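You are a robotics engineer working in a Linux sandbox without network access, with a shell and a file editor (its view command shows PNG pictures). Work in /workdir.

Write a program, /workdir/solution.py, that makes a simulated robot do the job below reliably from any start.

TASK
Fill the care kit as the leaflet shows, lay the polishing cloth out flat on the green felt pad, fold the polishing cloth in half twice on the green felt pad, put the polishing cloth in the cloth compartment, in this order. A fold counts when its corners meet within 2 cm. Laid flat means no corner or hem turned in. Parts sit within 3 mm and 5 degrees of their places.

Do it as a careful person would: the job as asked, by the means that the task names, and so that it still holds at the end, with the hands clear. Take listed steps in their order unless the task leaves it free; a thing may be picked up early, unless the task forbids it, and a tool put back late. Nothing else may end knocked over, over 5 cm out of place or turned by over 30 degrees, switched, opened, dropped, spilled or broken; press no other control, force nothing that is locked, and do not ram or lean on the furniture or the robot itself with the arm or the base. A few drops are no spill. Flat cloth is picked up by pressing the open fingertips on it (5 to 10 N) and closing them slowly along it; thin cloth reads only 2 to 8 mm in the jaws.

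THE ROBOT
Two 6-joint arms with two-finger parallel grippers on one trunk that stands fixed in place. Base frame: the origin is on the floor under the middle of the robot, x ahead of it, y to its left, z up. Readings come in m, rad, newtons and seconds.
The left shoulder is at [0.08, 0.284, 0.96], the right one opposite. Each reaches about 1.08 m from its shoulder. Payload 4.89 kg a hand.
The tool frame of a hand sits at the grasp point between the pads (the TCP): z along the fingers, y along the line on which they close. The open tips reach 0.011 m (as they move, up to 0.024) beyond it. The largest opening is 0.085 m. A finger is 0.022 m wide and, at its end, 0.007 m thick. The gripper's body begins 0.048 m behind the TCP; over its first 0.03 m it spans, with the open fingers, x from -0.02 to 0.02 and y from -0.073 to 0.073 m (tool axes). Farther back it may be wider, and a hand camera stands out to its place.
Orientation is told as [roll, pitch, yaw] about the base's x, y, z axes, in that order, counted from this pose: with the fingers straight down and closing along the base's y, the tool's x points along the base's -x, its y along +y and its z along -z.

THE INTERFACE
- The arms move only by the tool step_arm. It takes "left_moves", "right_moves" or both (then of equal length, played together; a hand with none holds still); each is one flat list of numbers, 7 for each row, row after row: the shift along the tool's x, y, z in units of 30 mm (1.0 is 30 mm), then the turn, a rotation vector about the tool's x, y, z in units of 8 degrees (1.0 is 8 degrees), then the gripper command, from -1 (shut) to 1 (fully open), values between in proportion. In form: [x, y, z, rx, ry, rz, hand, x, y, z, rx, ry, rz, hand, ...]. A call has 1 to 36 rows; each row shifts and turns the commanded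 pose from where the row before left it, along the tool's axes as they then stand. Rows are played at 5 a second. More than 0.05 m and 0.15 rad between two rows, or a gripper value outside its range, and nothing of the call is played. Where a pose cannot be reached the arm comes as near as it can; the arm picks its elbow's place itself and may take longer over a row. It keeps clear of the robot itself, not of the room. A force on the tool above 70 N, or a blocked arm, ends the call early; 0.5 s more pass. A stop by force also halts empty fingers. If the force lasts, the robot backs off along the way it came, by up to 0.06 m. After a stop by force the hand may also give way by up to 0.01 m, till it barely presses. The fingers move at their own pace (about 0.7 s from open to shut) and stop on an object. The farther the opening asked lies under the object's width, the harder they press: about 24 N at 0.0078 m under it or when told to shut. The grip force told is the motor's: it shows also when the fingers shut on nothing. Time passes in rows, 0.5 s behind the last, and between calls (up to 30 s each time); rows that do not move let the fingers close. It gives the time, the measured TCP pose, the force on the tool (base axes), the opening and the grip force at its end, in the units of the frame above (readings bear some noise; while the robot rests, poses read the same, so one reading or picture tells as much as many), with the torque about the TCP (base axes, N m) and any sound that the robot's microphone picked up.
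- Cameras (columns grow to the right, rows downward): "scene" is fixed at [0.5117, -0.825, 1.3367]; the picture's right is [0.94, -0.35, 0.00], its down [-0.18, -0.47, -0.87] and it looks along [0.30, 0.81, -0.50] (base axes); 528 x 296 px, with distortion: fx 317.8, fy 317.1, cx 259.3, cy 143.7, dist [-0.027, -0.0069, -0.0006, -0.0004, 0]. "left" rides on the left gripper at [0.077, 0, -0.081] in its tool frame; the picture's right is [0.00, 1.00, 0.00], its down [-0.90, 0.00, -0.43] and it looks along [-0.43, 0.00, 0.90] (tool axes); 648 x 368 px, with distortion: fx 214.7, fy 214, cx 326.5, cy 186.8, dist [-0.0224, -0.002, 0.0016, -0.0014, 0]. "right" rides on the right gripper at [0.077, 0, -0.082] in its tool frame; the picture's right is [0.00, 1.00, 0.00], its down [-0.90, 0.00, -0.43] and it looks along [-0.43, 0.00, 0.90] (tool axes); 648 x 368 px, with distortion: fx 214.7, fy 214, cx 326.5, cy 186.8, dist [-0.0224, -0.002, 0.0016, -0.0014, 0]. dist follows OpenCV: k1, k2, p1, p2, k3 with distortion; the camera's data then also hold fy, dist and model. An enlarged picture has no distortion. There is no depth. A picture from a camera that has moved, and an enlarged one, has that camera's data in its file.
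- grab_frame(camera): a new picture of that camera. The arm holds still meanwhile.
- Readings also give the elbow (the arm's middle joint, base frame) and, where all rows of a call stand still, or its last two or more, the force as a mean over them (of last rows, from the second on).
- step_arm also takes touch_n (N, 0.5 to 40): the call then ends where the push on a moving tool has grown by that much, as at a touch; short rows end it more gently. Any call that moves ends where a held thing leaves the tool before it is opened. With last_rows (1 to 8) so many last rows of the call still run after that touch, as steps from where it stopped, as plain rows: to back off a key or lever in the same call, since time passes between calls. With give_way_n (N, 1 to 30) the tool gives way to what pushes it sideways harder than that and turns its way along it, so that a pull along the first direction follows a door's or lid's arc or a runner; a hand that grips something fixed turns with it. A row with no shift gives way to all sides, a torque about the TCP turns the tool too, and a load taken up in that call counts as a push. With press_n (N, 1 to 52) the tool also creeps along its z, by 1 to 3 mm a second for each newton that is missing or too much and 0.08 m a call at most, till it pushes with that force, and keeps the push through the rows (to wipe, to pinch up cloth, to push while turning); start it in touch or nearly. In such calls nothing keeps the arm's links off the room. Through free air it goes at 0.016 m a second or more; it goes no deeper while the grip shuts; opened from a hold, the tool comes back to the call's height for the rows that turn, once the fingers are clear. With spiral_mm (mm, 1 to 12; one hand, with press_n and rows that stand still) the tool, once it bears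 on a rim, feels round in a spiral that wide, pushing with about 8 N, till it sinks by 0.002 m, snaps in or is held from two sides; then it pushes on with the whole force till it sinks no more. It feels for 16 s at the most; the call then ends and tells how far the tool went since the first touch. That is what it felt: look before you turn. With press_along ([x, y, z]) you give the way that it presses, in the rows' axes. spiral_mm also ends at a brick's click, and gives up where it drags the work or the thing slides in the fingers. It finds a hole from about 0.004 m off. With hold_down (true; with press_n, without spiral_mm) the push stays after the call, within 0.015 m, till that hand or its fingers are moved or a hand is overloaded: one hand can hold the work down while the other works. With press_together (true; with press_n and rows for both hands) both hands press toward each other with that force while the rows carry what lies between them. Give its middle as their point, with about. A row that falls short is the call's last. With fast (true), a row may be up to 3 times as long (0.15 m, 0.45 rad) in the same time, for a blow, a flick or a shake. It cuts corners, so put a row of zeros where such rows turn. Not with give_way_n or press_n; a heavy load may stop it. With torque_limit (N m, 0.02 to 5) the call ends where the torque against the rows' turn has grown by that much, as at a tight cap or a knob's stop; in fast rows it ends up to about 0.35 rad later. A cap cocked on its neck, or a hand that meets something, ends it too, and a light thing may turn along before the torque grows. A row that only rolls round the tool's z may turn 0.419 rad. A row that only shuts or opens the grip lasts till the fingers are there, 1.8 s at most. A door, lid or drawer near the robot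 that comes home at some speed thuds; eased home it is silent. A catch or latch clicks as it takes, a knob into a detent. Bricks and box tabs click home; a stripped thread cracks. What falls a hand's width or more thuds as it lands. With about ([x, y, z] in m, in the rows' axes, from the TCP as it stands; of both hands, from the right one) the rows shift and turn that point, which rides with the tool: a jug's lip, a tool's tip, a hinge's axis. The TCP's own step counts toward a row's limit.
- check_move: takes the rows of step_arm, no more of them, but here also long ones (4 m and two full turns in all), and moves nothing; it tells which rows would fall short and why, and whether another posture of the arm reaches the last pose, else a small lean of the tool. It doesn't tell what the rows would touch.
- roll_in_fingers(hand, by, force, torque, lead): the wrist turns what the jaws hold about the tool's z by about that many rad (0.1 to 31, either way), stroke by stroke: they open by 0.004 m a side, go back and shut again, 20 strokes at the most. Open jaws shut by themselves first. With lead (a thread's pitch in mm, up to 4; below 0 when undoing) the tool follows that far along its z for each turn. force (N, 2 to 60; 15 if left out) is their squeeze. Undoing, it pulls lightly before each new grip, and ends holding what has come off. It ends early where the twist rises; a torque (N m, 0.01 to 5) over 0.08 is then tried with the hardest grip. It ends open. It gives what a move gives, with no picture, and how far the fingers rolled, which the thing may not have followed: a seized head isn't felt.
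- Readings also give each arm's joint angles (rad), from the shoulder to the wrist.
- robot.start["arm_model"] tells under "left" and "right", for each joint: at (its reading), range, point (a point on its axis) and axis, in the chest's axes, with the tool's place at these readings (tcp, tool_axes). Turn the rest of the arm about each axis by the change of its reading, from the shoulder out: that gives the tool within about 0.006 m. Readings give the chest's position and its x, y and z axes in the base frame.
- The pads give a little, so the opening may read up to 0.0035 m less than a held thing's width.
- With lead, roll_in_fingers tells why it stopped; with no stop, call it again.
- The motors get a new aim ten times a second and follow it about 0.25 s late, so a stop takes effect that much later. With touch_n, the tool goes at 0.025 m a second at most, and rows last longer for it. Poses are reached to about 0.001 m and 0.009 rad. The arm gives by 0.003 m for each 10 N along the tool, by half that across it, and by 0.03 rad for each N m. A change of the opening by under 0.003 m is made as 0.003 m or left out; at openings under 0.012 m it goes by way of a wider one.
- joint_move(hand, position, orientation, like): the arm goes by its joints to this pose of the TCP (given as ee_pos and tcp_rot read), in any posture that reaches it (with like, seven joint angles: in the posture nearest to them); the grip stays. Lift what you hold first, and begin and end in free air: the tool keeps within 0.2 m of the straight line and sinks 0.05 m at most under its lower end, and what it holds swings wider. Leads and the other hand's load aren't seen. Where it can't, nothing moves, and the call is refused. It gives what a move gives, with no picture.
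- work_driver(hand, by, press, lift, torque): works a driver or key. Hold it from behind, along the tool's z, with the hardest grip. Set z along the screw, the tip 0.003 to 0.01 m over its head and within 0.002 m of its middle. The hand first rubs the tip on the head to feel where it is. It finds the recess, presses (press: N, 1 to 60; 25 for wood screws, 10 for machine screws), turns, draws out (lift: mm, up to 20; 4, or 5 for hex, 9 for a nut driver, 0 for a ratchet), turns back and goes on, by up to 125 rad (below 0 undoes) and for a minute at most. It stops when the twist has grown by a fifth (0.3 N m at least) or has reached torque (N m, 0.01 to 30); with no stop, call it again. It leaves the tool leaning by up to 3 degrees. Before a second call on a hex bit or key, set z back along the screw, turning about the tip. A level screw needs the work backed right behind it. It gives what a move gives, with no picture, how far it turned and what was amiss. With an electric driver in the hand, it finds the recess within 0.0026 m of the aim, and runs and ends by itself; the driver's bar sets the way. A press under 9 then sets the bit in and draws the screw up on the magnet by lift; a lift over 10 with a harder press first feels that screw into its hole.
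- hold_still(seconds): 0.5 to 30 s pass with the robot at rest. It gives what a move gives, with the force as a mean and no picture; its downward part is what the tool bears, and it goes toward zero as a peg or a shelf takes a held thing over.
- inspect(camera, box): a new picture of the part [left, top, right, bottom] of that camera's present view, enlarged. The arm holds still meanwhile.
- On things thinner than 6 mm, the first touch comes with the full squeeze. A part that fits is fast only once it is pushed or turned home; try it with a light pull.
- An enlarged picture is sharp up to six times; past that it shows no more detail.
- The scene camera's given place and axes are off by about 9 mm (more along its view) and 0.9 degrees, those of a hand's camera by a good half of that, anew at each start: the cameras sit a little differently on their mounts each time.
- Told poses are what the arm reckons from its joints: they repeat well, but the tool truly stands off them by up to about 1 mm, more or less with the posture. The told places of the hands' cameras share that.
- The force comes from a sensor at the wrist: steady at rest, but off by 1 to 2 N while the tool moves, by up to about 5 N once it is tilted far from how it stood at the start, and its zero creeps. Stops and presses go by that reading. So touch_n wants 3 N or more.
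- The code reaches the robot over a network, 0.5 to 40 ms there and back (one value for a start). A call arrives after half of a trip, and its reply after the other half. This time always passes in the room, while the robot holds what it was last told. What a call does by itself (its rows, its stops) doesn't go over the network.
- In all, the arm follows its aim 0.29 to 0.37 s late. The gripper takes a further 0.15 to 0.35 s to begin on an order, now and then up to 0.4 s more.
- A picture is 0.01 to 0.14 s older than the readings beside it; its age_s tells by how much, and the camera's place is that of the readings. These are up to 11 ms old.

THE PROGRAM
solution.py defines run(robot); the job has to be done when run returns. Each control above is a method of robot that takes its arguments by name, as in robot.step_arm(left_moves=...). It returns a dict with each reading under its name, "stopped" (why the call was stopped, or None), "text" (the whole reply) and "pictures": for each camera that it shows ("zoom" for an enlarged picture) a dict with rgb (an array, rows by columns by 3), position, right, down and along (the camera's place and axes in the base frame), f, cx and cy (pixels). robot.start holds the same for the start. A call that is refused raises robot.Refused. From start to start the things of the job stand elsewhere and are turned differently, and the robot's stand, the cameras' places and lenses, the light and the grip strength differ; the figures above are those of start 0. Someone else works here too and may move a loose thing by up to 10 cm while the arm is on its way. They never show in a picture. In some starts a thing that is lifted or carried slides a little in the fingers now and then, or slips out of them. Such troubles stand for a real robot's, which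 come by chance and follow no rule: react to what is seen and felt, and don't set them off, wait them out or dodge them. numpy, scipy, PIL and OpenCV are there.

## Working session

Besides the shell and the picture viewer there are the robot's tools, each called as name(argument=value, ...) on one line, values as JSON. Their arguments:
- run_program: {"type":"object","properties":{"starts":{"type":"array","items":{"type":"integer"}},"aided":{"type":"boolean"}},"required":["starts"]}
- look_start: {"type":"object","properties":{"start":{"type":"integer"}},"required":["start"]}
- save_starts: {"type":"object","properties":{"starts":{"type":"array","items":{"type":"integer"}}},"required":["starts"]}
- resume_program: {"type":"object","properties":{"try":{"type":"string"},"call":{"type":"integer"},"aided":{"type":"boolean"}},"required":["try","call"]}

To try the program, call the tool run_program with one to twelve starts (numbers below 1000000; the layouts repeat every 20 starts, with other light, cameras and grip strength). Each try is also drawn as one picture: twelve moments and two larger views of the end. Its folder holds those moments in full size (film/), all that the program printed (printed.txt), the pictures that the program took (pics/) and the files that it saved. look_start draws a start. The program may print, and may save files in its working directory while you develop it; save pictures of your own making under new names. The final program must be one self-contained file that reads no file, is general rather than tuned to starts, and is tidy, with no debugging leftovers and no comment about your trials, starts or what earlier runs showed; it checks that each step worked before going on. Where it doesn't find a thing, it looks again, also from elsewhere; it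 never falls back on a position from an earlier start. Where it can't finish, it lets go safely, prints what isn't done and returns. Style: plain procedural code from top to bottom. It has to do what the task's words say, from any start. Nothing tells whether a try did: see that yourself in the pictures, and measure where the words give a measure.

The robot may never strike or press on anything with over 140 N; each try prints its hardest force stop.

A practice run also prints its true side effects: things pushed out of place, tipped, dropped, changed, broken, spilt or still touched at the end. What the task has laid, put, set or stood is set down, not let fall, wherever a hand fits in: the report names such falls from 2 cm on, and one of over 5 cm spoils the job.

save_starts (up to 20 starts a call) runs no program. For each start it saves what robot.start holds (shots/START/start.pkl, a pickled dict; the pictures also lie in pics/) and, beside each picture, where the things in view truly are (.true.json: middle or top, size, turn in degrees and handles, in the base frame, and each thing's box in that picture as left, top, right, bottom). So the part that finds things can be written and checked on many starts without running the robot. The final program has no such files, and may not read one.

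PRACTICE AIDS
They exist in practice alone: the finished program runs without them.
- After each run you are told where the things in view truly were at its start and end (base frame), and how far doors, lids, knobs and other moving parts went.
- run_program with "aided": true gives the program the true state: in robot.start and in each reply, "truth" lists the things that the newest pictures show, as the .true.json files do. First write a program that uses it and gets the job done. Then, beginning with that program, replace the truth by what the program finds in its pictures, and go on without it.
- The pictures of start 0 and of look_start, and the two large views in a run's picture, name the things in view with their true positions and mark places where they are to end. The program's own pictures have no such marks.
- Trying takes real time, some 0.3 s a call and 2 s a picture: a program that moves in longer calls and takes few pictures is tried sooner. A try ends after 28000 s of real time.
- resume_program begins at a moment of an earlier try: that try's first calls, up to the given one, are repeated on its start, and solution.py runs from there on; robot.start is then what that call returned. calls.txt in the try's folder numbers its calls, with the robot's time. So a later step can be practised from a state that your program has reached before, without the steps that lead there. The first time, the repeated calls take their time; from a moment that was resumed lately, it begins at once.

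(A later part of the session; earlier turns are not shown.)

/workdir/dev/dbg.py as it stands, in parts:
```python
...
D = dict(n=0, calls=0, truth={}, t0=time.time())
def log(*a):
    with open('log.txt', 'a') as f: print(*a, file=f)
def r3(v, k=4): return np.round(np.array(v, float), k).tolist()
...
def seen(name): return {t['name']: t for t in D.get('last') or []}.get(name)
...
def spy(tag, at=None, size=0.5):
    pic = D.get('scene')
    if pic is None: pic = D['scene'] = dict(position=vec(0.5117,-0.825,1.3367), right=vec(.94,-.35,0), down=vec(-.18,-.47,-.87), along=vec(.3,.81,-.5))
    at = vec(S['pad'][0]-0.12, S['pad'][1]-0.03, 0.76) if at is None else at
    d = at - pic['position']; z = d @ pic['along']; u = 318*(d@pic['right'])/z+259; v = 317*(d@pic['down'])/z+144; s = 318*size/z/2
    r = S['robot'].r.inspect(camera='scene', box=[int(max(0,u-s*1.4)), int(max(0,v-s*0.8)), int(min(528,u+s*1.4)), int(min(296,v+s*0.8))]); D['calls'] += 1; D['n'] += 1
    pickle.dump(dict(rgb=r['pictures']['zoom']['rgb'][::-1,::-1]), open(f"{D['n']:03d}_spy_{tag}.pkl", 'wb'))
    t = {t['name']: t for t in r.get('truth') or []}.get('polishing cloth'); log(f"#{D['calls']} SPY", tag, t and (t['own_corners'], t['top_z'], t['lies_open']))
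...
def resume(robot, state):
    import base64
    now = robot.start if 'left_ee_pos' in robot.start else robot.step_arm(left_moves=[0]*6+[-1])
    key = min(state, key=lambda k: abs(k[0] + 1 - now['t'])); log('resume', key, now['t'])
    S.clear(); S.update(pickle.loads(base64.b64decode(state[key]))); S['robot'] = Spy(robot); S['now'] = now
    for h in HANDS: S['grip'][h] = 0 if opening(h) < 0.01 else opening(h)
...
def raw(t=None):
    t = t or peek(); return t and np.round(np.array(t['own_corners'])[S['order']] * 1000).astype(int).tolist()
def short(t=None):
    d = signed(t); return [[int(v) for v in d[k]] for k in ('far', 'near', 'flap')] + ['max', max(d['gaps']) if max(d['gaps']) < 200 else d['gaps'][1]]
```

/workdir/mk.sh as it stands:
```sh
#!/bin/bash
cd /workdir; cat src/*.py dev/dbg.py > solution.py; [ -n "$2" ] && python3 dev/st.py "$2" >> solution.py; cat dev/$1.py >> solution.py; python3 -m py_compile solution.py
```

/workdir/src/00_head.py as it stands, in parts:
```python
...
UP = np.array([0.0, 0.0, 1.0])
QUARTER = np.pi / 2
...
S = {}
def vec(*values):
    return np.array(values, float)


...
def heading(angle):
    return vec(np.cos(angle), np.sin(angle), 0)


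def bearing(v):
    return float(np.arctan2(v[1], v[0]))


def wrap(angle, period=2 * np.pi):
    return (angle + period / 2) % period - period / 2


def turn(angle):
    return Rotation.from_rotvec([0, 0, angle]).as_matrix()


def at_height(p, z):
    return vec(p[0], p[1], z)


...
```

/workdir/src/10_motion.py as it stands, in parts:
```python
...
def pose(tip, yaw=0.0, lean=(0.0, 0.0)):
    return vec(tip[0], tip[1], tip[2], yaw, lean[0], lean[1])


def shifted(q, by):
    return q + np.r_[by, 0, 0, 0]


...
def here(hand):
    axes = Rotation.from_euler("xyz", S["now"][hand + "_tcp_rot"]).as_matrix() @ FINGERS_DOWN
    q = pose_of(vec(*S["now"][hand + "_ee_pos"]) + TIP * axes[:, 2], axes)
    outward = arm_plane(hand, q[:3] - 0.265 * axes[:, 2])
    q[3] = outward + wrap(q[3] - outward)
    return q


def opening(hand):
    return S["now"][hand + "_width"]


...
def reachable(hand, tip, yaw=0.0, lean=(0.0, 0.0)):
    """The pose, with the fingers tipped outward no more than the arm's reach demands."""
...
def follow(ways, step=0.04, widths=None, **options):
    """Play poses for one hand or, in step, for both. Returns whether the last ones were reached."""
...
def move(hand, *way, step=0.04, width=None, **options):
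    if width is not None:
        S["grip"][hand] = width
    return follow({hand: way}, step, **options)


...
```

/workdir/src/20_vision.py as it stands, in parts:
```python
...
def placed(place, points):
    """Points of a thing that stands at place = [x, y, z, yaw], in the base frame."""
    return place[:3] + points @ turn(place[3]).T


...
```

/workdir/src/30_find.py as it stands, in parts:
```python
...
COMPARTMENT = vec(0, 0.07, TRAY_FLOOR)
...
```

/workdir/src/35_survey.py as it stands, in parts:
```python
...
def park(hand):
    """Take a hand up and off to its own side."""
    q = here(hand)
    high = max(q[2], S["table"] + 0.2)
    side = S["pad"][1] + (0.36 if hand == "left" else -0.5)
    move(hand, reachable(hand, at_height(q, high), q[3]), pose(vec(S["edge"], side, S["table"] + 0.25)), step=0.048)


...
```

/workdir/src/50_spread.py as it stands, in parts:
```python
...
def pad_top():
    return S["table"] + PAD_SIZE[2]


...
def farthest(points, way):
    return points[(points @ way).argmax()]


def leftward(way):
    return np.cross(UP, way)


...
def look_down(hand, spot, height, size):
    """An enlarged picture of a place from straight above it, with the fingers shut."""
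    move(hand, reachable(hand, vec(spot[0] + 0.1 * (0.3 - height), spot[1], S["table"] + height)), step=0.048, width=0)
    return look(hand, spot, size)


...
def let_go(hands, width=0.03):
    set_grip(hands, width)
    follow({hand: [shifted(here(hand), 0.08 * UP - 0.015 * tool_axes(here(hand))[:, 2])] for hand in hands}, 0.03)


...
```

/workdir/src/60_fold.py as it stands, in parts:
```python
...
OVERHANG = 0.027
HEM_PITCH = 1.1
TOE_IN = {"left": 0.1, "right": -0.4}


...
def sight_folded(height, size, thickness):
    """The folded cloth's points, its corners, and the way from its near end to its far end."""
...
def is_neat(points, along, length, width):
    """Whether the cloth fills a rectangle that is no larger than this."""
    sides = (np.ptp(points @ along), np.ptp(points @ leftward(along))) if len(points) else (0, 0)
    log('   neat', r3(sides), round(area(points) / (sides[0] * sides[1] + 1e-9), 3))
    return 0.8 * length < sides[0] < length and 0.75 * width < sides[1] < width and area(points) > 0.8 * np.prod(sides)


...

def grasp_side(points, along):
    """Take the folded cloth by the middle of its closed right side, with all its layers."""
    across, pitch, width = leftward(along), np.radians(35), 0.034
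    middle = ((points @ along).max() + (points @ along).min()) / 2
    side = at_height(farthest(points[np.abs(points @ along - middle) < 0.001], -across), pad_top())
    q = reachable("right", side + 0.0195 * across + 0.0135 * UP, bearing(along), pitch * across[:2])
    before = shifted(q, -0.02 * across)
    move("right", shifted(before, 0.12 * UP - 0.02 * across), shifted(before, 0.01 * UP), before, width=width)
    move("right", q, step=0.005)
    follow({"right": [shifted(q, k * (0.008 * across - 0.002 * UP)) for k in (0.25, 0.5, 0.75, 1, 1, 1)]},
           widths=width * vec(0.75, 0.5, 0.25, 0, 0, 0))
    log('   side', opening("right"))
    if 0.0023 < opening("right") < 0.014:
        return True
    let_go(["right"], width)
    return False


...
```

```bash
cd /workdir; cat src/30_find.py src/40_kit.py
```

```text
# ---------------------------------------------------------------- the pad, the tray and the parts

PAD_SIZE = (0.346, 0.346, 0.003)
TRAY_SIZE = (0.202, 0.342, 0.034)
TRAY_FLOOR = 0.006
TRAY_PLATE = 0.022
TRAY_WALL = 0.006
COMPARTMENT = vec(0, 0.07, TRAY_FLOOR)
PLAY = 0.002

# The parts in the leaflet's order. size: diameter or sides; shape: heights with the share of that size
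# there; shown: the rings of that shape that bear its colour; tone: that colour, and the heights at
# which to look for it; hold: height of the fingertips on the part; width: what the jaws close on.
STICK = dict(size=0.018, shape=((0, 1), (0.052, 1), (0.062, 0.67)), shown=(0, 1, 2),
             levels=(0.010, 0.020, 0.030, 0.040, 0.050), hold=0.034, width=0.018)
PARTS = {
    "wax tin": dict(size=0.056, shape=((0, 1), (0.023, 1), (0.030, 1)), shown=(1, 2),
                    tone="yellow", levels=(0.030,), hold=0.019, width=0.056),
    "cork block": dict(size=(0.080, 0.050), shape=((0, 1), (0.030, 1)), shown=(0, 1),
                       tone="cork", levels=(0.030,), hold=0.019, width=0.050),
    "wax brush": dict(size=0.044, shape=((0, 1), (0.021, 1), (0.032, 1), (0.036, 0.64), (0.060, 0.64)), shown=(1, 2),
                      tone="beech", levels=(0.022, 0.032), hold=0.041, width=0.028),
    "oil bottle": dict(size=0.034, shape=((0, 1), (0.061, 1), (0.075, 0.62), (0.091, 0.62)), shown=(0, 1),
                       tone="brown", levels=(0.056, 0.064), hold=0.040, width=0.034),
    "red wax stick": dict(STICK, tone="red"),
    "yellow wax stick": dict(STICK, tone="yellow"),
    "black wax stick": dict(STICK, tone="black"),
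}

for _part in PARTS.values():
    _part["height"] = _part["shape"][-1][0]

# For each colour, how well a part has to stand out, and the mix of red, green and blue that shows its edge.
LEAST_MATCH = {"yellow": 0.25, "cork": 0.45, "beech": 0.4, "brown": 0.15, "red": 0.25, "black": 0.15}
EDGE_MIX = {"yellow": (1, 0, -0.6), "cork": (1, 0, -0.6), "beech": (1, 0, -0.6), "brown": (2, 0, -1.7),
            "red": (2, -2, 0), "black": (-0.6, -0.6, -0.6)}

# The pockets in the tray's own frame.
POCKETS = {
    "wax tin": (0.058, -0.070), "cork block": (-0.030, -0.068), "wax brush": (0.060, -0.135),
    "oil bottle": (0.004, -0.135), "red wax stick": (-0.076, -0.151),
    "yellow wax stick": (-0.076, -0.113), "black wax stick": (-0.043, -0.132),
}


def outline(size, z, centre=(0, 0)):
    if np.size(size) == 1:
        return circle_edges(centre, size, z, 32)
    return rectangle_edges(centre, size, z, spacing=0.006)


def pad_model(pic, place):
    return [(mix(pic, -1, 1, 0), *block_outline(pic, place, PAD_SIZE), 0.08)]


def tray_model(pic, place):
    wood = mix(pic, 1, 0, 0)
    edges = [(wood, *block_outline(pic, place, TRAY_SIZE), 0.3)]
    for name, centre in S["pockets"].items():
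        if name not in S["packed"]:
            edges.append((-wood, *outline(np.add(PARTS[name]["size"], PLAY), TRAY_PLATE, centre), 0.09))
    return edges


def find_pad(pic, table):
    """The pad's place, from one picture; its known size tells the table's height."""
    centre, cell = pic["eye"][:2] + (0.2, 0), 0.004
    for _ in range(2):
        plan = plan_view([pic], "felt", centre, 0.6, [table], cell, unseen=0.35)
        score, spot, yaw = best_match(plan, centre, cell, PAD_SIZE[:2], np.radians(range(-30, 31, 3)), 0.03)
        if score < 0.45:
            return None
        place, met = fit_edges([pic], vec(*spot, table, yaw), pad_model, (0.02, 0.01, 0.005), (0, 1, 2, 3))
        table = place[2]
    return place if met > 0.35 else None


def table_ends(pics, start, way, across):
    """How far the table's top goes on from a point, along lines that lie side by side."""
    ahead = np.arange(0.008, 0.6, 0.001)
    lines = start + across[:, None, None] * np.cross(UP, way) + ahead[None, :, None] * way
    ends = []
    for pic in pics:
        seen = sample(pic, pic["free"], lines) > 0.99
        top = seen & (sample(pic, likeness(pic, "table"), lines) > 0.5)
        beyond = ndimage.binary_opening(seen & ~top, np.ones((1, 5)))
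        room = ndimage.binary_opening(~top, np.ones((1, 90)), border_value=1)
        edge = (beyond & room)[:, 1:] & top[:, :-1]
        ends += list(ahead[1:][edge.argmax(1)][edge.any(1)])
    return np.median(ends) if len(ends) > 8 else None


def find_tray(pics, near, half):
    cell, z = 0.003, S["table"] + TRAY_SIZE[2]
    plan = plan_view(pics, "pine", near, half + 0.22, [z], cell, unseen=0.4)
    allowed = np.abs(grid((0, 0), half + 0.22, 0, cell)).max(-1) < half
    score, spot, yaw = best_match(plan, near, cell, TRAY_SIZE[:2], np.radians(range(-45, 46, 3)), 0.02, allowed)
    fits = [fit_edges(pics, vec(*spot, S["table"], yaw + flip), tray_model, (0.016, 0.008, 0.004, 0.003))
            for flip in (0, np.pi)]
    place, met = max(fits, key=lambda fit: fit[1])
    return place if score > 0.3 and met > 0.3 else None


def part_rings(name, rings=None, margin=0.0):
    """Points round a part at close heights, in its own frame, with their outward normals."""
    part = PARTS[name]
    heights, shares = np.transpose([part["shape"][k] for k in rings] if rings else part["shape"])
    levels = np.unique(np.r_[heights, np.arange(heights[0], heights[-1], 0.006)])
    found = [outline(np.multiply(part["size"], np.interp(z, heights, shares)) + 2 * margin, z) for z in levels]
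    return np.concatenate([f[0] for f in found]), np.concatenate([f[1] for f in found])


def part_points(name, place, margin=0.0):
    return placed(place, part_rings(name, margin=margin)[0])


def without(pics, shapes):
    """The pictures with these convex things masked out."""
    pics = [dict(pic, free=pic["free"].copy()) for pic in pics]
    for pic in pics:
        for points in shapes:
            blot(pic, pic["free"], points)
    return pics


def tray_points(margin=0.0):
    half = np.divide(TRAY_SIZE, 2) + margin
    return placed(S["tray"], box_corners((-half[0], -half[1], 0), (half[0], half[1], TRAY_SIZE[2])))


def foot_height(spot):
    on_pad = np.abs((at_height(spot, 0) - S["pad"][:3]) @ turn(S["pad"][3]))[:2].max() < PAD_SIZE[0] / 2
    return S["table"] + on_pad * PAD_SIZE[2]


def match_part(pics, name, centre, half, cell=0.002, foot=None):
    """The best place for an upright part near a point, and how well it stands out there."""
    part = PARTS[name]
    span = half + np.max(part["size"])
    slim = np.max(part["size"]) < 0.02
    heights = (foot or S["table"]) + vec(*part["levels"])
    plan = plan_view(pics, part["tone"], centre, span, heights, cell, strict=slim)
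    cells = grid(centre, span, 0, cell)
    allowed = np.abs(cells[..., :2] - centre[:2]).max(-1) <= half
    allowed &= (cells[..., 0] > S["edge"]) & (cells[..., 1] > S["end"])
    yaws = [0.0] if np.size(part["size"]) == 1 else np.radians(range(-90, 90, 6))
    score, spot, yaw = best_match(plan, centre, cell, part["size"], yaws, 0.008, allowed)
    return score, None if spot is None else vec(*spot, foot or foot_height(spot), yaw)


def part_model(name):
    points, normals = part_rings(name, PARTS[name]["shown"])

    def model(pic, place):
        pixels = project(pic, placed(place, points))
        hull = ConvexHull(pixels).equations
        depth = -(pixels @ hull[:, :2].T + hull[:, 2]).max(1)
        on_outline = depth < 0.0002 * pic["focal"][0] / np.linalg.norm(place[:3] - pic["eye"])
        return [(mix(pic, *EDGE_MIX[PARTS[name]["tone"]]), points[on_outline], normals[on_outline], 0.15)]
    return model


def fit_part(pic, name, place):
    free = (0, 1) if np.size(PARTS[name]["size"]) == 1 else (0, 1, 3)
    return fit_edges([pic], place, part_model(name), (0.006, 0.003, 0.002), free)


def pocket_place(name):
    return vec(*placed(S["tray"], vec(*S["pockets"][name], TRAY_FLOOR)), S["tray"][3])


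def packed_shapes(margin=0.003):
    return [part_points(name, pocket_place(name), margin) for name in S["packed"]]


def loose_shapes(but=None, margin=0.003):
    return [part_points(name, place, margin) for name, place in S["loose"].items() if name != but]


def other_things(name):
    """What to mask out when looking for a part; for a black one also the shadows round the others' feet."""
    shapes = [tray_points(0.003)] + packed_shapes() + loose_shapes(name)
    if PARTS[name]["tone"] == "black":
        wide = [tray_points(0.012)] + loose_shapes(name, 0.012)
        shapes += [points[points[:, 2] < S["table"] + 0.005] for points in wide]
    return shapes


def spot_parts(pics, centre, half):
    """Note where the loose parts stand, the large ones first so that they are not taken for small ones."""
    S["loose"] = {}
    for name in PARTS:
        if name not in S["packed"]:
            score, place = match_part(without(pics, other_things(name)), name, centre, half)
            if score > LEAST_MATCH[PARTS[name]["tone"]]:
                S["loose"][name] = place


def parts_unmoved(pic):
    """Refine the places of the loose parts in a picture. False if one of them has gone from its place."""
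    for name, place in S["loose"].items():
        masked = without([pic], other_things(name))[0]
        if sample(masked, masked["free"], part_points(name, place)[None]).mean() > 0.6:
            score, found = match_part([masked], name, place, 0.03, 0.001)
            if score < 0.8 * LEAST_MATCH[PARTS[name]["tone"]]:
                return False
            S["loose"][name] = found
    return True


# ---------------------------------------------------------------- filling the kit

CAMERA_BOX = ((0.02, 0.0, -0.14), (0.10, 0.035, -0.09))
HOVER = 0.118
POCKET_DEPTH = TRAY_PLATE - TRAY_FLOOR


def tray_rims():
    """Points on the tops of the tray's walls and of its divider."""
    rims = [rectangle_edges((0, 0), np.subtract(TRAY_SIZE[:2], 2 * inset), z, 0.004, 0)[0]
            for inset in (0, TRAY_WALL) for z in (TRAY_SIZE[2], TRAY_SIZE[2] - 0.006)]
    divider = [(x, y, TRAY_SIZE[2]) for x in np.arange(-0.096, 0.097, 0.004) for y in (-0.031, -0.025)]
    return placed(S["tray"], np.concatenate(rims + [divider]))


def obstacles(but=None):
    return np.concatenate([tray_rims()] + packed_shapes(0) + loose_shapes(but, 0))


def clearance(q, width, points, more=()):
    """The least gap between these points and the hand."""
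    local = (points[np.linalg.norm(points[:, :2] - q[:2], axis=1) < 0.13] - q[:3]) @ tool_axes(q)
    local[:, 1] = np.abs(local[:, 1])
    gap = 0.05
    for low, high in (*finger_boxes(width), CAMERA_BOX, *more):
        out = np.maximum(low - local, local - high)
        gap = (np.linalg.norm(np.maximum(out, 0), axis=1) + np.minimum(out.max(1), 0)).min(initial=gap)
    return gap


def grasp_pose(name, place, grasp):
    """The hand's pose on a part that stands at a place. It leans only in the plane of the pads."""
    yaw = place[3] + grasp["turn"]
    height = PARTS[name]["hold"] + 0.011 * abs(np.sin(grasp["lean"])) - tip_shortfall(grasp["width"])
    return pose(place[:3] + grasp["along"] * heading(yaw) + height * UP, yaw, grasp["lean"] * heading(yaw)[:2])


def within_reach(q):
    outward = arm_plane("right", q[:3])
    return abs(q[3] - outward) < 2.9 and all(stretch("right", shifted(q, z * UP)) < LONGEST_STRETCH for z in (0, 0.1))


def plan_grasp(name, goal):
    """The grasp, and the turns of the part at both ends, that leave the fingers the most room."""
    part, place, near = PARTS[name], S["loose"][name], obstacles(but=name)
    if np.size(part["size"]) == 1:
        kinds = [dict(turn=0.0, along=0.0, width=part["width"])]
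        starts, ends = np.radians(range(-130, 131, 10)), goal[3] + np.radians(range(-100, 101, 5))
    else:
        kinds = [dict(turn=0.0, along=a, width=part["size"][1]) for a in (0, -0.012, 0.012, -0.022, 0.022)]
        kinds += [dict(turn=QUARTER, along=0.0, width=part["size"][0])]
        starts, ends = wrap(place[3], np.pi) + np.pi * vec(-1, 0, 1), goal[3] + np.pi * vec(-1, 0)
    options = []
    for kind in kinds:
        for end in ends:
            for lean in np.arange(0, 0.45, 0.03) * np.sign(np.cos(end + kind["turn"] - arm_plane("right", goal[:3]))):
                grasp = dict(kind, lean=lean, end=end - goal[3])
                q = grasp_pose(name, vec(*goal[:3], end), grasp)
                if within_reach(q) and abs(q[3]) < 2:
                    room = clearance(q, kind["width"] + 0.005, near)
                    worth = min(room, 0.004) - 0.0004 * abs(q[3]) - 0.004 * abs(lean) - 0.05 * abs(kind["along"])
                    options.append((worth - 0.003 * (kind["width"] > 0.07), room, grasp))
                    break
    best = None
    for worth, room, grasp in sorted(options, key=lambda option: -option[0])[:8]:
        for start in starts:
            for spare in (0.02, 0.012):
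                trial = dict(grasp, start=start, open=min(grasp["width"] + spare, WIDEST))
                q = grasp_pose(name, vec(*place[:3], start), trial)
                if within_reach(q):
                    gap = clearance(q, trial["open"], near)
                    total = worth + min(gap, 0.008) + 0.1 * spare - 0.0005 * abs(start - goal[3] - grasp["end"])
                    if best is None or total > best[0]:
                        best = (total, dict(trial, room=min(room, gap)))


def start_place(name, grasp):
    place = S["loose"][name]
    is_round = np.size(PARTS[name]["size"]) == 1
    return vec(*place[:3], grasp["start"] + (0 if is_round else wrap(place[3] - grasp["start"], np.pi)))


def rise(hand, z):
    q = here(hand)
    if q[2] < z - 0.005:
        move(hand, shifted(q, (z - q[2]) * UP))


def pick_part(name, goal):
    """Take hold of a part. Returns the grasp, or None if the part was not where it had been seen."""
    grasp = plan_grasp(name, goal)
    for _ in range(3):
        if grasp is None:
            return None
        seen = S["loose"][name]
        q = grasp_pose(name, start_place(name, grasp), grasp)
        move("right", shifted(q, (S["table"] + HOVER - q[2]) * UP), step=0.048, width=grasp["open"])
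        pic = look("right", seen[:3] + 0.03 * UP, 0.24)
        if not parts_unmoved(pic):
            return None
        S["loose"][name], met = fit_part(without([pic], loose_shapes(but=name))[0], name, S["loose"][name])
        if met < 0.35:
            return None
        q = grasp_pose(name, start_place(name, grasp), grasp)
        if apart(seen, S["loose"][name]) < 0.012 and \
                clearance(q, grasp["open"], obstacles(but=name)) > min(grasp["room"], 0.004) - 0.002:
            break
        grasp = plan_grasp(name, goal)
    else:
        return None
    clear = shifted(q, (PARTS[name]["height"] - PARTS[name]["hold"] + 0.012) * UP)
    move("right", clear)
    move("right", q, step=0.005, touch_n=5)
    if S["now"]["stopped"]:
        return None
    settle("right", q)
    set_grip(["right"], 0)
    if abs(opening("right") - grasp["width"] + 0.001) > 0.004:
        set_grip(["right"], grasp["open"])
        return None
    return grasp


def held_place(name, grasp):
    """Where the part in the right hand is, going by the hand's pose."""
    q = here("right")
    yaw = q[3] - grasp["turn"]
    return vec(*(q[:3] - grasp_pose(name, vec(0, 0, 0, yaw), grasp)[:3]), yaw)


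def carry_part(name, grasp, q):
    """Bring the held part over a pose, no higher than what stands on the way demands."""
    part, start, near = PARTS[name], here("right"), obstacles(but=name)
    half = np.max(part["size"]) / 2 + abs(grasp["along"])
    load = ((-half, 0, -0.03), (half, half, part["hold"] + half * abs(grasp["lean"])))
    for lift in np.arange(0.042, 0.12, 0.006):
        a, b = (shifted(p, (start[2] + lift - p[2]) * UP) for p in (start, q))
        if min(clearance(a + (b - a) * k, grasp["width"], near, [load]) for k in np.linspace(0.1, 0.9, 25)) > 0.006:
            break
    return move("right", a, step=0.02) and move("right", b, step=0.03)


def tray_unmoved(pic, hidden=()):
    """Whether the tray, which lies loose, is still at its place."""
    masked = without([pic], packed_shapes() + loose_shapes() + list(hidden))
    place, met = fit_edges(masked, S["tray"], tray_model, (0.005, 0.003, 0.002))
    return met > 0.5 and apart(place, S["tray"]) < 0.005


def seat_part(name, grasp):
    """Lower the held part into its pocket, feeling for the pocket if it lands on the rim."""
    goal = pocket_place(name) + (0, 0, 0, grasp["end"])
    q = grasp_pose(name, goal, grasp)
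    above = shifted(q, (POCKET_DEPTH + 0.007) * UP)
    move("right", above, step=0.02)
    settle("right", above)
    move("right", shifted(q, -0.003 * UP), step=0.003, touch_n=4)
    if here("right")[2] - q[2] > 0.6 * POCKET_DEPTH:
        down = tool_axes(q).T @ -UP
        move("right", here("right"), press_n=8, spiral_mm=4, press_along=[float(v) for v in down])
    if here("right")[2] - q[2] > 0.003:
        move("right", shifted(here("right"), (q[2] - 0.002 - here("right")[2]) * UP), step=0.003, touch_n=6)
    return here("right")[2] - q[2] < 0.6 * POCKET_DEPTH and opening("right") > grasp["width"] - 0.006


def pack_part(name):
    grasp = pick_part(name, pocket_place(name))
    if grasp is None:
        return False
    del S["loose"][name]
    goal = pocket_place(name) + (0, 0, 0, grasp["end"])
    if carry_part(name, grasp, grasp_pose(name, goal, grasp)):
        def in_hand():
            return [part_points(name, held_place(name, grasp), 0.006)]
        if not tray_unmoved(look("right", goal[:3], 0.26), in_hand()):
            S["tray"] = sight_tray(S["tray"][:3], in_hand)
            carry_part(name, grasp, grasp_pose(name, pocket_place(name) + (0, 0, 0, grasp["end"]), grasp))
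        if seat_part(name, grasp):
            S["packed"].append(name)
    set_grip(["right"], grasp["width"] + 0.005)
    return name in S["packed"]


def fill_kit():
    overview()
    for name in PARTS:
        for attempt in range(4):
            if attempt or name not in S["loose"]:
                overview((0, 0, 0.06, -0.06)[attempt])
            done = name in S["loose"] and pack_part(name)
            rise("right", S["table"] + HOVER)
            if done:
                break
```

```bash
cd /workdir; cat dev/mp.py dev/off.py dev/st.py; for d in runs/053*; do echo $d; grep STATE $d/log.txt; done; ls runs/053_start43
```

```text
import cv2,numpy as np,sys,glob,pickle
# usage: mp.py cols width glob...   (pkl pictures, turned upright)
cols=int(sys.argv[1]); W=int(sys.argv[2]); ims=[]
for g in sys.argv[3:]:
    for f in sorted(glob.glob('runs/'+g+'.pkl')):
        im=np.ascontiguousarray(pickle.load(open(f,'rb'))['rgb'][::-1,::-1,::-1]); h,w=im.shape[:2]
        im=cv2.resize(im,(W,int(W*368/648)),interpolation=cv2.INTER_AREA); cv2.putText(im,f[5:-4].replace('_start',' '),(3,12),0,0.4,(255,0,255)); ims.append(im)
while len(ims)%cols: ims.append(ims[0]*0)
cv2.imwrite('v/a.png',np.vstack([np.hstack(ims[i:i+cols]) for i in range(0,len(ims),cols)]))
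import sys,glob,pickle,os
for f in sorted(glob.glob('/workdir/src/*.py')): exec(compile(open(f).read(),f,'exec'))
np.set_printoptions(precision=4,suppress=True,linewidth=200)
S["grey"]={}; S["mount"]={h:np.zeros(6) for h in HANDS}
def L(d,n):
    p=pickle.load(open(f'{d}/{n}.pkl','rb')); return prepared(p,p['hand'],p['q'],p['width'])
def TR(d):
    s=int(d.split('start')[1])%20; import json; T={}
    for f in glob.glob(f'/workdir/shots/{s}/pics/*.true.json'): T.update({t['name']:t for t in json.load(open(f))['things']})
    for f in glob.glob(d+'/p_*.pkl'): T.update({t['name']:t for t in pickle.load(open(f,'rb'))['truth'] or []})
    return T
def show(ims,cols,W=None,out='v/a.png'):
    ims=[np.clip(i,0,255).astype(np.uint8) for i in ims]; ims=[i if i.ndim==3 else np.dstack([i]*3) for i in ims]
    W=W or 1400//cols; H=int(W*ims[0].shape[0]/ims[0].shape[1]); ims=[cv2.resize(i,(W,H),interpolation=cv2.INTER_AREA) for i in ims]
    while len(ims)%cols: ims.append(ims[0]*0)
    cv2.imwrite(out,np.vstack([np.hstack(ims[i:i+cols]) for i in range(0,len(ims),cols)])[...,::-1])
def tv(pic,c,half,z,cell=0.001,image=None):
    return np.ascontiguousarray(sample(pic,pic['rgb'] if image is None else image,grid(c,half,z,cell))[::-1,::-1])
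DS=sorted(glob.glob('runs/03[23]_start*'))
def LS(f):
    f=glob.glob('runs/'+f+'*.pkl')[0]; p=pickle.load(open(f,'rb')); S.update(p['S']); o=prepared(p,p['hand'],p['q'],p['width']); o['T']={t['name']:t for t in p.get('truth') or []}; return o
import sys,glob,pickle,base64,re,os
out={}
for g in sys.argv[1].split():
    for f in glob.glob('runs/'+g):
        tag=os.path.basename(f)[:-6]; log=open(os.path.dirname(f)+'/log.txt').read()
        head=log[:log.index('STATE '+tag)]
        t=float(re.findall(r' t=([\d.]+) ',head)[-1]); s=pickle.load(open(f,'rb'))
        out[(t,round(float(s['pad'][0]),2),round(float(s['pad'][1]),2))]=base64.b64encode(pickle.dumps(s)).decode()
print('STATE =',out)
runs/053_start41
STATE survey 17
STATE flat 57
STATE strip 73
STATE packet 84
runs/053_start43
STATE survey 17
STATE flat 51
STATE strip 67
STATE packet 78
runs/053_start44
STATE survey 17
STATE flat 52
STATE strip 68
STATE packet 79
runs/053_start45
STATE survey 17
STATE flat 57
STATE strip 73
STATE packet 84
runs/053_start46
STATE survey 19
STATE flat 53
STATE strip 69
STATE packet 80
runs/053_start48
STATE survey 17
STATE flat 52
STATE strip 68
STATE packet 79
001_survey.pkl
002_sight_tray.pkl
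003_survey.pkl
004_survey.pkl
005_survey.pkl
006_survey.pkl
007_survey.pkl
008_survey.pkl
009_sight_cloth.pkl
010_look_down.pkl
011_wing_spans.pkl
012_look_down.pkl
013_look_down.pkl
014_far_hem.pkl
015_far_hem.pkl
016_look_down.pkl
017_far_hem.pkl
018_look_down.pkl
019_look_down.pkl
calls.txt
film
film.png
flat.state
log.txt
packet.state
pics
printed.txt
solution.py
strip.state
survey.state
```

```bash
cd /workdir; python3 dev/mp.py 3 520 '053_start43/01[689]*' '053_start41/02*' '053_start45/02*'; ls runs/053_start41 runs/053_start45| head -80; tail -12 runs/053_start43/log.txt; tail -12 runs/053_start41/log.txt
```

```text
runs/053_start41:
001_survey.pkl
002_sight_tray.pkl
003_survey.pkl
004_survey.pkl
005_survey.pkl
006_survey.pkl
007_survey.pkl
008_survey.pkl
009_sight_cloth.pkl
010_look_down.pkl
011_wing_spans.pkl
012_look_down.pkl
013_look_down.pkl
014_look_down.pkl
015_far_hem.pkl
016_far_hem.pkl
017_look_down.pkl
018_far_hem.pkl
019_look_down.pkl
calls.txt
film
film.png
flat.state
log.txt
packet.state
pics
printed.txt
solution.py
strip.state
survey.state

runs/053_start45:
001_survey.pkl
002_sight_tray.pkl
003_survey.pkl
004_survey.pkl
005_survey.pkl
006_survey.pkl
007_survey.pkl
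008_survey.pkl
009_sight_cloth.pkl
010_look_down.pkl
011_wing_spans.pkl
012_look_down.pkl
013_look_down.pkl
014_look_down.pkl
015_far_hem.pkl
016_far_hem.pkl
017_look_down.pkl
018_far_hem.pkl
019_look_down.pkl
calls.txt
film
film.png
flat.state
log.txt
packet.state
pics
printed.txt
solution.py
strip.state
survey.state
   corners [[0.852, 0.181], [0.713, 0.183], [0.711, 0.038], [0.853, 0.035]] blunt 0.017 area 0.251
STATE packet 78
   neat [0.1496, 0.1489] 0.972
#79 t=170.4 cloth_job/park l q=[0.5921, 0.525, 0.9898, -0.003, 0.004, -0.005] F=[0.5, 0.4, -0.1] w=0.0  
#80 t=174.1 cloth_job/grasp_side r q=[0.7827, 0.0341, 0.7558, -0.017, 0.0104, 0.6089] F=[-0.5, 2.5, 0.7] w=0.0339  
#81 t=175.7 cloth_job/grasp_side r q=[0.7831, 0.055, 0.7558, -0.019, 0.0115, 0.6059] F=[-1.8, -1.9, 3.3] w=0.0343  
#82 t=177.5 cloth_job/grasp_side r q=[0.7827, 0.0648, 0.7524, -0.0179, 0.0078, 0.612] F=[-0.8, 1.1, -1.4] w=0.0028  
   side 0.0028
#83 t=183.3 cloth_job/draw_into_compartment r q=[0.8604, -0.209, 0.7607, -0.0045, 0.0046, 0.351] F=[0.0, 1.5, -1.1] w=0.0028  
#84 t=185.9 cloth_job/draw_into_compartment r q=[0.8602, -0.2246, 0.8607, -0.0045, 0.0046, 0.351] F=[-0.2, 1.3, -1.5] w=0.022  
#85 t=187.3 cloth_job/look_down r q=[0.8714, -0.1495, 0.9391, -0.003, 0.004, 0.005] F=[0.2, -0.3, 0.0] w=0.0  
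#86 PIC 019_look_down right
#84 PIC 019_look_down left
   cloth ([[0.905, 0.196, 0.744], [0.907, 0.192, 0.744], [0.897, 0.196, 0.747], [0.906, 0.195, 0.747]], 0.762, 0.26) [3, 4, 4, 9, 9, 11]
   corners [[0.903, 0.195], [0.765, 0.193], [0.766, 0.048], [0.91, 0.05]] blunt 0.017 area 0.249
STATE packet 84
   neat [0.1483, 0.1482] 0.978
#85 t=180.8 cloth_job/park l q=[0.6451, 0.5757, 0.9897, -0.003, -0.002, -0.002] F=[0.7, 0.1, 0.0] w=0.0  
#86 t=184.3 cloth_job/grasp_side r q=[0.8385, 0.0477, 0.7608, 0.0155, -0.004, 0.6] F=[-2.3, 5.2, 13.7] w=0.0327  
#87 t=185.9 cloth_job/grasp_side r q=[0.8395, 0.0601, 0.7608, 0.0082, -0.0006, 0.593] F=[-2.5, -9.8, 20.7] w=0.0343  
#88 t=187.8 cloth_job/grasp_side r q=[0.8361, 0.0746, 0.7538, 0.0144, -0.0143, 0.6229] F=[-5.3, -14.1, 21.3] w=0.002  
   side 0.002
#89 t=190.3 let_go/set_grip r q=[0.836, 0.0768, 0.7612, 0.0166, -0.008, 0.609] F=[-2.5, 7.6, 12.6] w=0.0323  
#90 t=191.8 grasp_side/let_go r q=[0.8343, 0.0696, 0.8348, 0.013, -0.0179, 0.6348] F=[-1.2, 1.2, -0.7] w=0.034  
```

View /workdir/runs/053_start43/film.png

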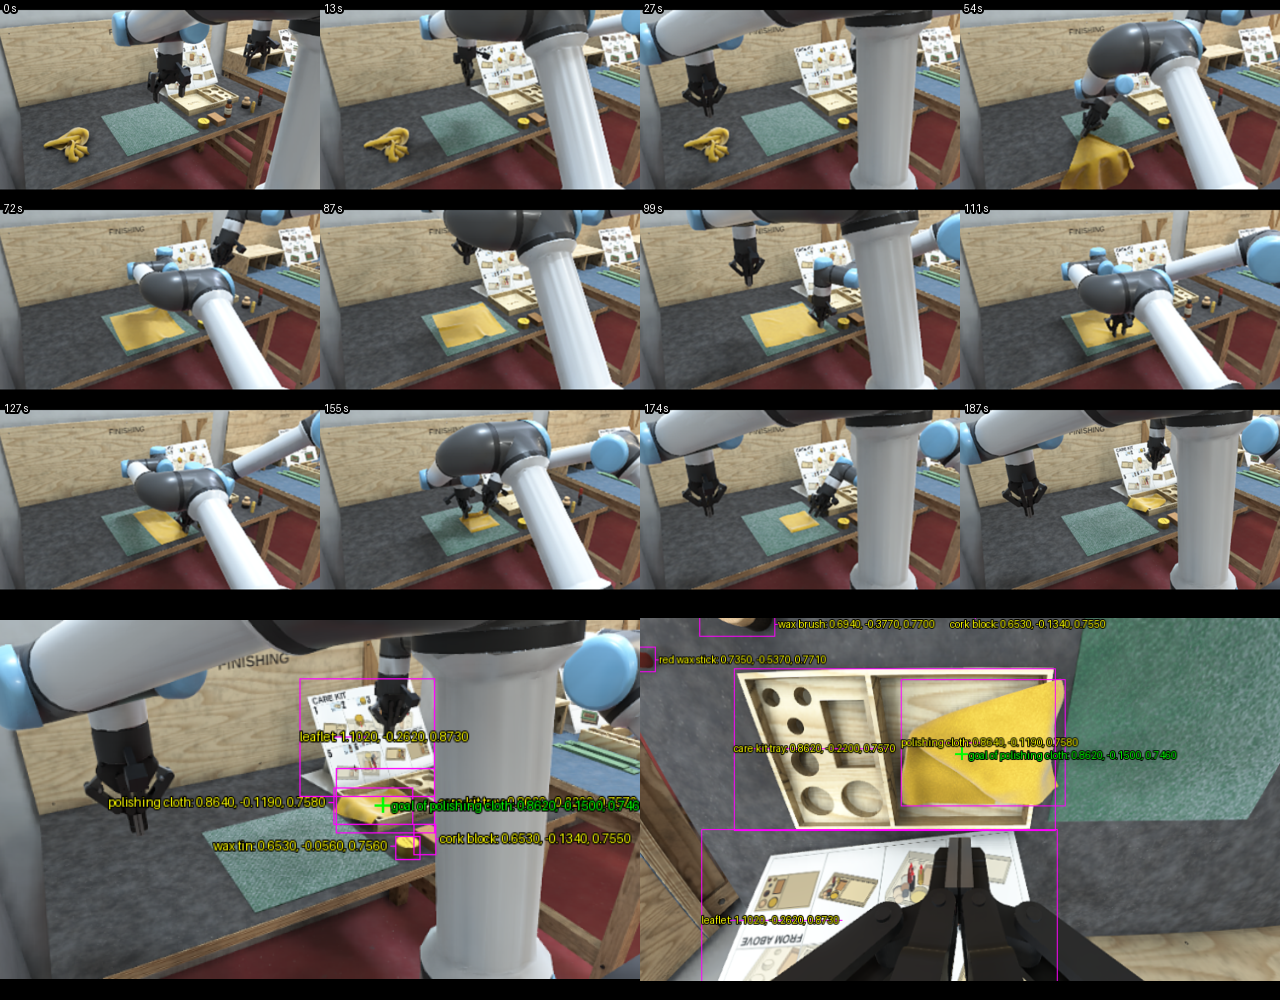

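```bash
cd /workdir; cat dev/e23.py dev/r_p.py; grep -h "grasp_nose\|nose" runs/04[4-9]*/log.txt runs/05*/log.txt | head -30; grep -l grasp_nose runs/*/solution.py | tail -1 | xargs -I{} sed -n '/^def grasp_nose/,/^def /p' {}
```

```text
def run(robot):
    resume(robot); t0=time.time(); P=V(0.795,0.065,0.743); C=V(0.862,-0.25,0.746); y=0.068; yw=np.pi/2
    go('left',[0.78,0.36,0.86],ori(0,-0.9,-1.7),1)
    shot('c0','left',at=[0.73,y,0.75],size=0.12)
    th=np.radians(35); R=lean(yw,th); cl=V(np.cos(th),0,np.sin(th)); w=0.034; nose=0.717
    foot=V(nose-0.004,y,0.743+0.007*np.sin(th)+0.0012)
    st.grip['right']=G(w); ext=0.003*R[:,2]
    tpath('right',[(V(0.65,y,0.88),R),(foot+cl*w/2+ext+V(-0.01,0,0.01),R),(foot+cl*w/2+ext+V(-0.01,0,0),R)],step=0.04)
    tpath('right',[(foot+cl*w/2+ext+V(0.008,0,0),R)],step=0.005); brief('at','right')
    shot('c1','left',at=[0.73,y,0.75],size=0.12)
    p,R=pose('right'); call(right_moves=flat([list(R.T@V(0.002,0,-0.0005)/0.03)+[0,0,0,G(w*(1-k/4))] for k in (1,2,3,4)]+[[0]*6+[-1]]*2)); st.grip['right']=-1; brief('grip','right')
    shot('c2','left',at=[0.73,y,0.75],size=0.12)
    a=tip('right')
    tpath('right',[(a+V(0.02,0,0.08),lean(yw,0.3)),(a+V(0.08,0,0.19),lean(yw,0.1))],step=0.02); shot('s0','scene',at=a+[0.08,0,0.1],size=0.35); brief('up','right')
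    tpath('right',[(V(C[0]+0.075,C[1],0.96),lean(yw,0.1))],step=0.025)
    tpath('right',[(C+V(x,0,z),lean(yw,t)) for x,z,t in [(0.075,0.145,0.1),(0.05,0.128,0.2),(0,0.085,0.3),(-0.068,0.015,0.3)]],step=0.015); shot('s1','scene',at=C,size=0.35); brief('lay','right')
    let_go(['right'],w=0.025)
    top('t0',C,h='right'); shot('s2','scene',at=C,size=0.3); print(time.time()-t0)
def run(robot):
    resume(robot, STATE)
    park('right')
    t = peek()
    for cell, deltas in ((15, (-5, 0, 5)), (10, (5, -5, 3)), (5, (-3, 7, -7))):
        for (i, j, sgn), d in zip(((0, 3, -1), (1, 0, -1), (2, 1, -1)), deltas):
            c = np.array(t['own_corners'])[S['order']]
            u = unit((c[j] - c[i]) * (1, 1, 0)); inward = leftward(u) * sgn
            spot = at_height(c[i] + (cell * 0.0146 + d / 1000) * u + 0.015 * inward, pad_top())
            yaw = wrap(bearing(inward) + 0.5, np.pi) - 0.5 if abs(inward[0]) > 0.7 else bearing(inward)
            pinch({'left': pinch_pose('left', spot, yaw, 0.0)}, 0.03)
            w = opening('left'); f = S['now']['left_wrist_force'][2]; q = here('left')
            t = peek(); c2 = np.array(t['own_corners'])[S['order']]
            move('left', shifted(q, 0.02 * UP)); w2 = opening('left')
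            print('hem', i, 'cell', cell, 'd', d, 'true d', round(((q[:3] - c[i]) @ u - cell * 0.0146) * 1000, 1), 'w', w, w2, 'F', f, 'crest', round((q[:3] - c2[i]) @ u / 0.0146 + 0.93, 2), 'moved', r3((c2[[i, j]] - c[[i, j]]) @ u * 1000, 0))
            move('left', shifted(q, 0.004 * UP)); let_go(['left'], 0.03); t = peek()
    look_down("left", S["pad"][:3], 0.3, 0.5)
    print(S['now']['t'], round(time.time() - D['t0']))
```

View /workdir/v/a.png

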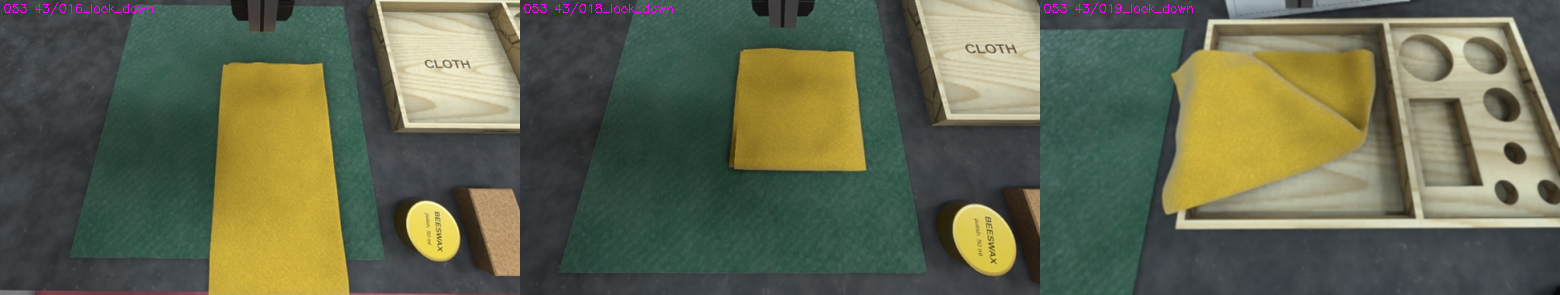

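```bash
cd /workdir
python3 - <<'E'
s=open('src/60_fold.py').read()
i=s.index('def grasp_side')
s=s[:i]+'''def grasp_nose(points, along):
    """Take the folded cloth by the middle of its last fold, which wraps all its layers."""
    across, width = leftward(along), 0.034
    middle = ((points @ across).max() + (points @ across).min()) / 2
    nose = at_height(farthest(points[np.abs(points @ across - middle) < 0.001], -along), pad_top())
    q = pose(nose + 0.0195 * along + 0.0138 * UP, bearing(along) - QUARTER, NOSE_PITCH * along[:2])
    before = shifted(q, -0.02 * along)
    move("right", shifted(before, 0.12 * UP - 0.02 * along), shifted(before, 0.01 * UP), before, width=width)
    move("right", q, step=0.005)
    follow({"right": [shifted(q, k * (0.008 * along - 0.002 * UP)) for k in (0.25, 0.5, 0.75, 1, 1, 1)]},
           widths=width * vec(0.75, 0.5, 0.25, 0, 0, 0))
    log('   nose', opening("right"))
    if 0.0023 < opening("right") < 0.014:
        return True
    let_go(["right"], width)
    return False


def draw_into_compartment():
    """Swing the held cloth round and draw it over the tray's wall like a sledge, so that its layers stay as they lie."""
    ahead = heading(wrap(S["tray"][3], np.pi))
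    left, floor = leftward(ahead), placed(S["tray"], COMPARTMENT)
    radius, first = (floor - here("right")[:3]) @ ahead, (here("right")[:3] - floor) @ left

    def at(x, y, height, swing=QUARTER, pitch=NOSE_PITCH):
        forward = turn(swing) @ ahead
        return reachable("right", floor + x * ahead + y * left + height * UP, bearing(forward) - QUARTER, pitch * forward[:2])

    way = [at(-radius * np.cos(a), first - radius * np.sin(a), 0.052, a) for a in np.linspace(0.05, QUARTER, 7)]
    way += [at(0, 0.0, 0.05, pitch=0.5), at(0, -0.04, 0.035, pitch=0.4), at(0, -0.058, 0.016, pitch=0.35)]
    for k in (slice(0, 1), slice(1, 4), slice(4, 7), slice(7, 8), slice(8, 10)):
        move("right", *way[k], step=0.014); spy('t', here('right')[:3], 0.3); log('   ', raw())
    q = shifted(here("right"), 0.005 * left)
    follow({"right": [q, q, shifted(q, 0.03 * UP - 0.012 * left), shifted(q, 0.1 * UP - 0.02 * left)]}, 0.015, [0.022] * 4)
'''
s=s.replace('HEM_PITCH = 1.1\n','HEM_PITCH = 1.1\nNOSE_PITCH = 0.61\n')
open('src/60_fold.py','w').write(s)
E
cat > dev/r_stow.py <<'E'
def run(robot):
    resume(robot, STATE)
    p, c, along = sight_folded(0.22, 0.36, 0.005); print(short(), is_neat(p, along, 0.175, 0.175)); park('left')
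    if not grasp_nose(p, along): return print('nose failed')
    print('w', opening('right'), raw())
    draw_into_compartment(); look_down('right', placed(S['tray'], COMPARTMENT), 0.2, 0.3); print(short(), r3(np.mean(raw(seen('polishing cloth')), 0) - 1000 * placed(S['tray'], COMPARTMENT), 0))
    print(S['now']['t'], round(time.time() - D['t0']))
E
./mk.sh r_stow '053*/packet.state'
```

```text
(no output)
```

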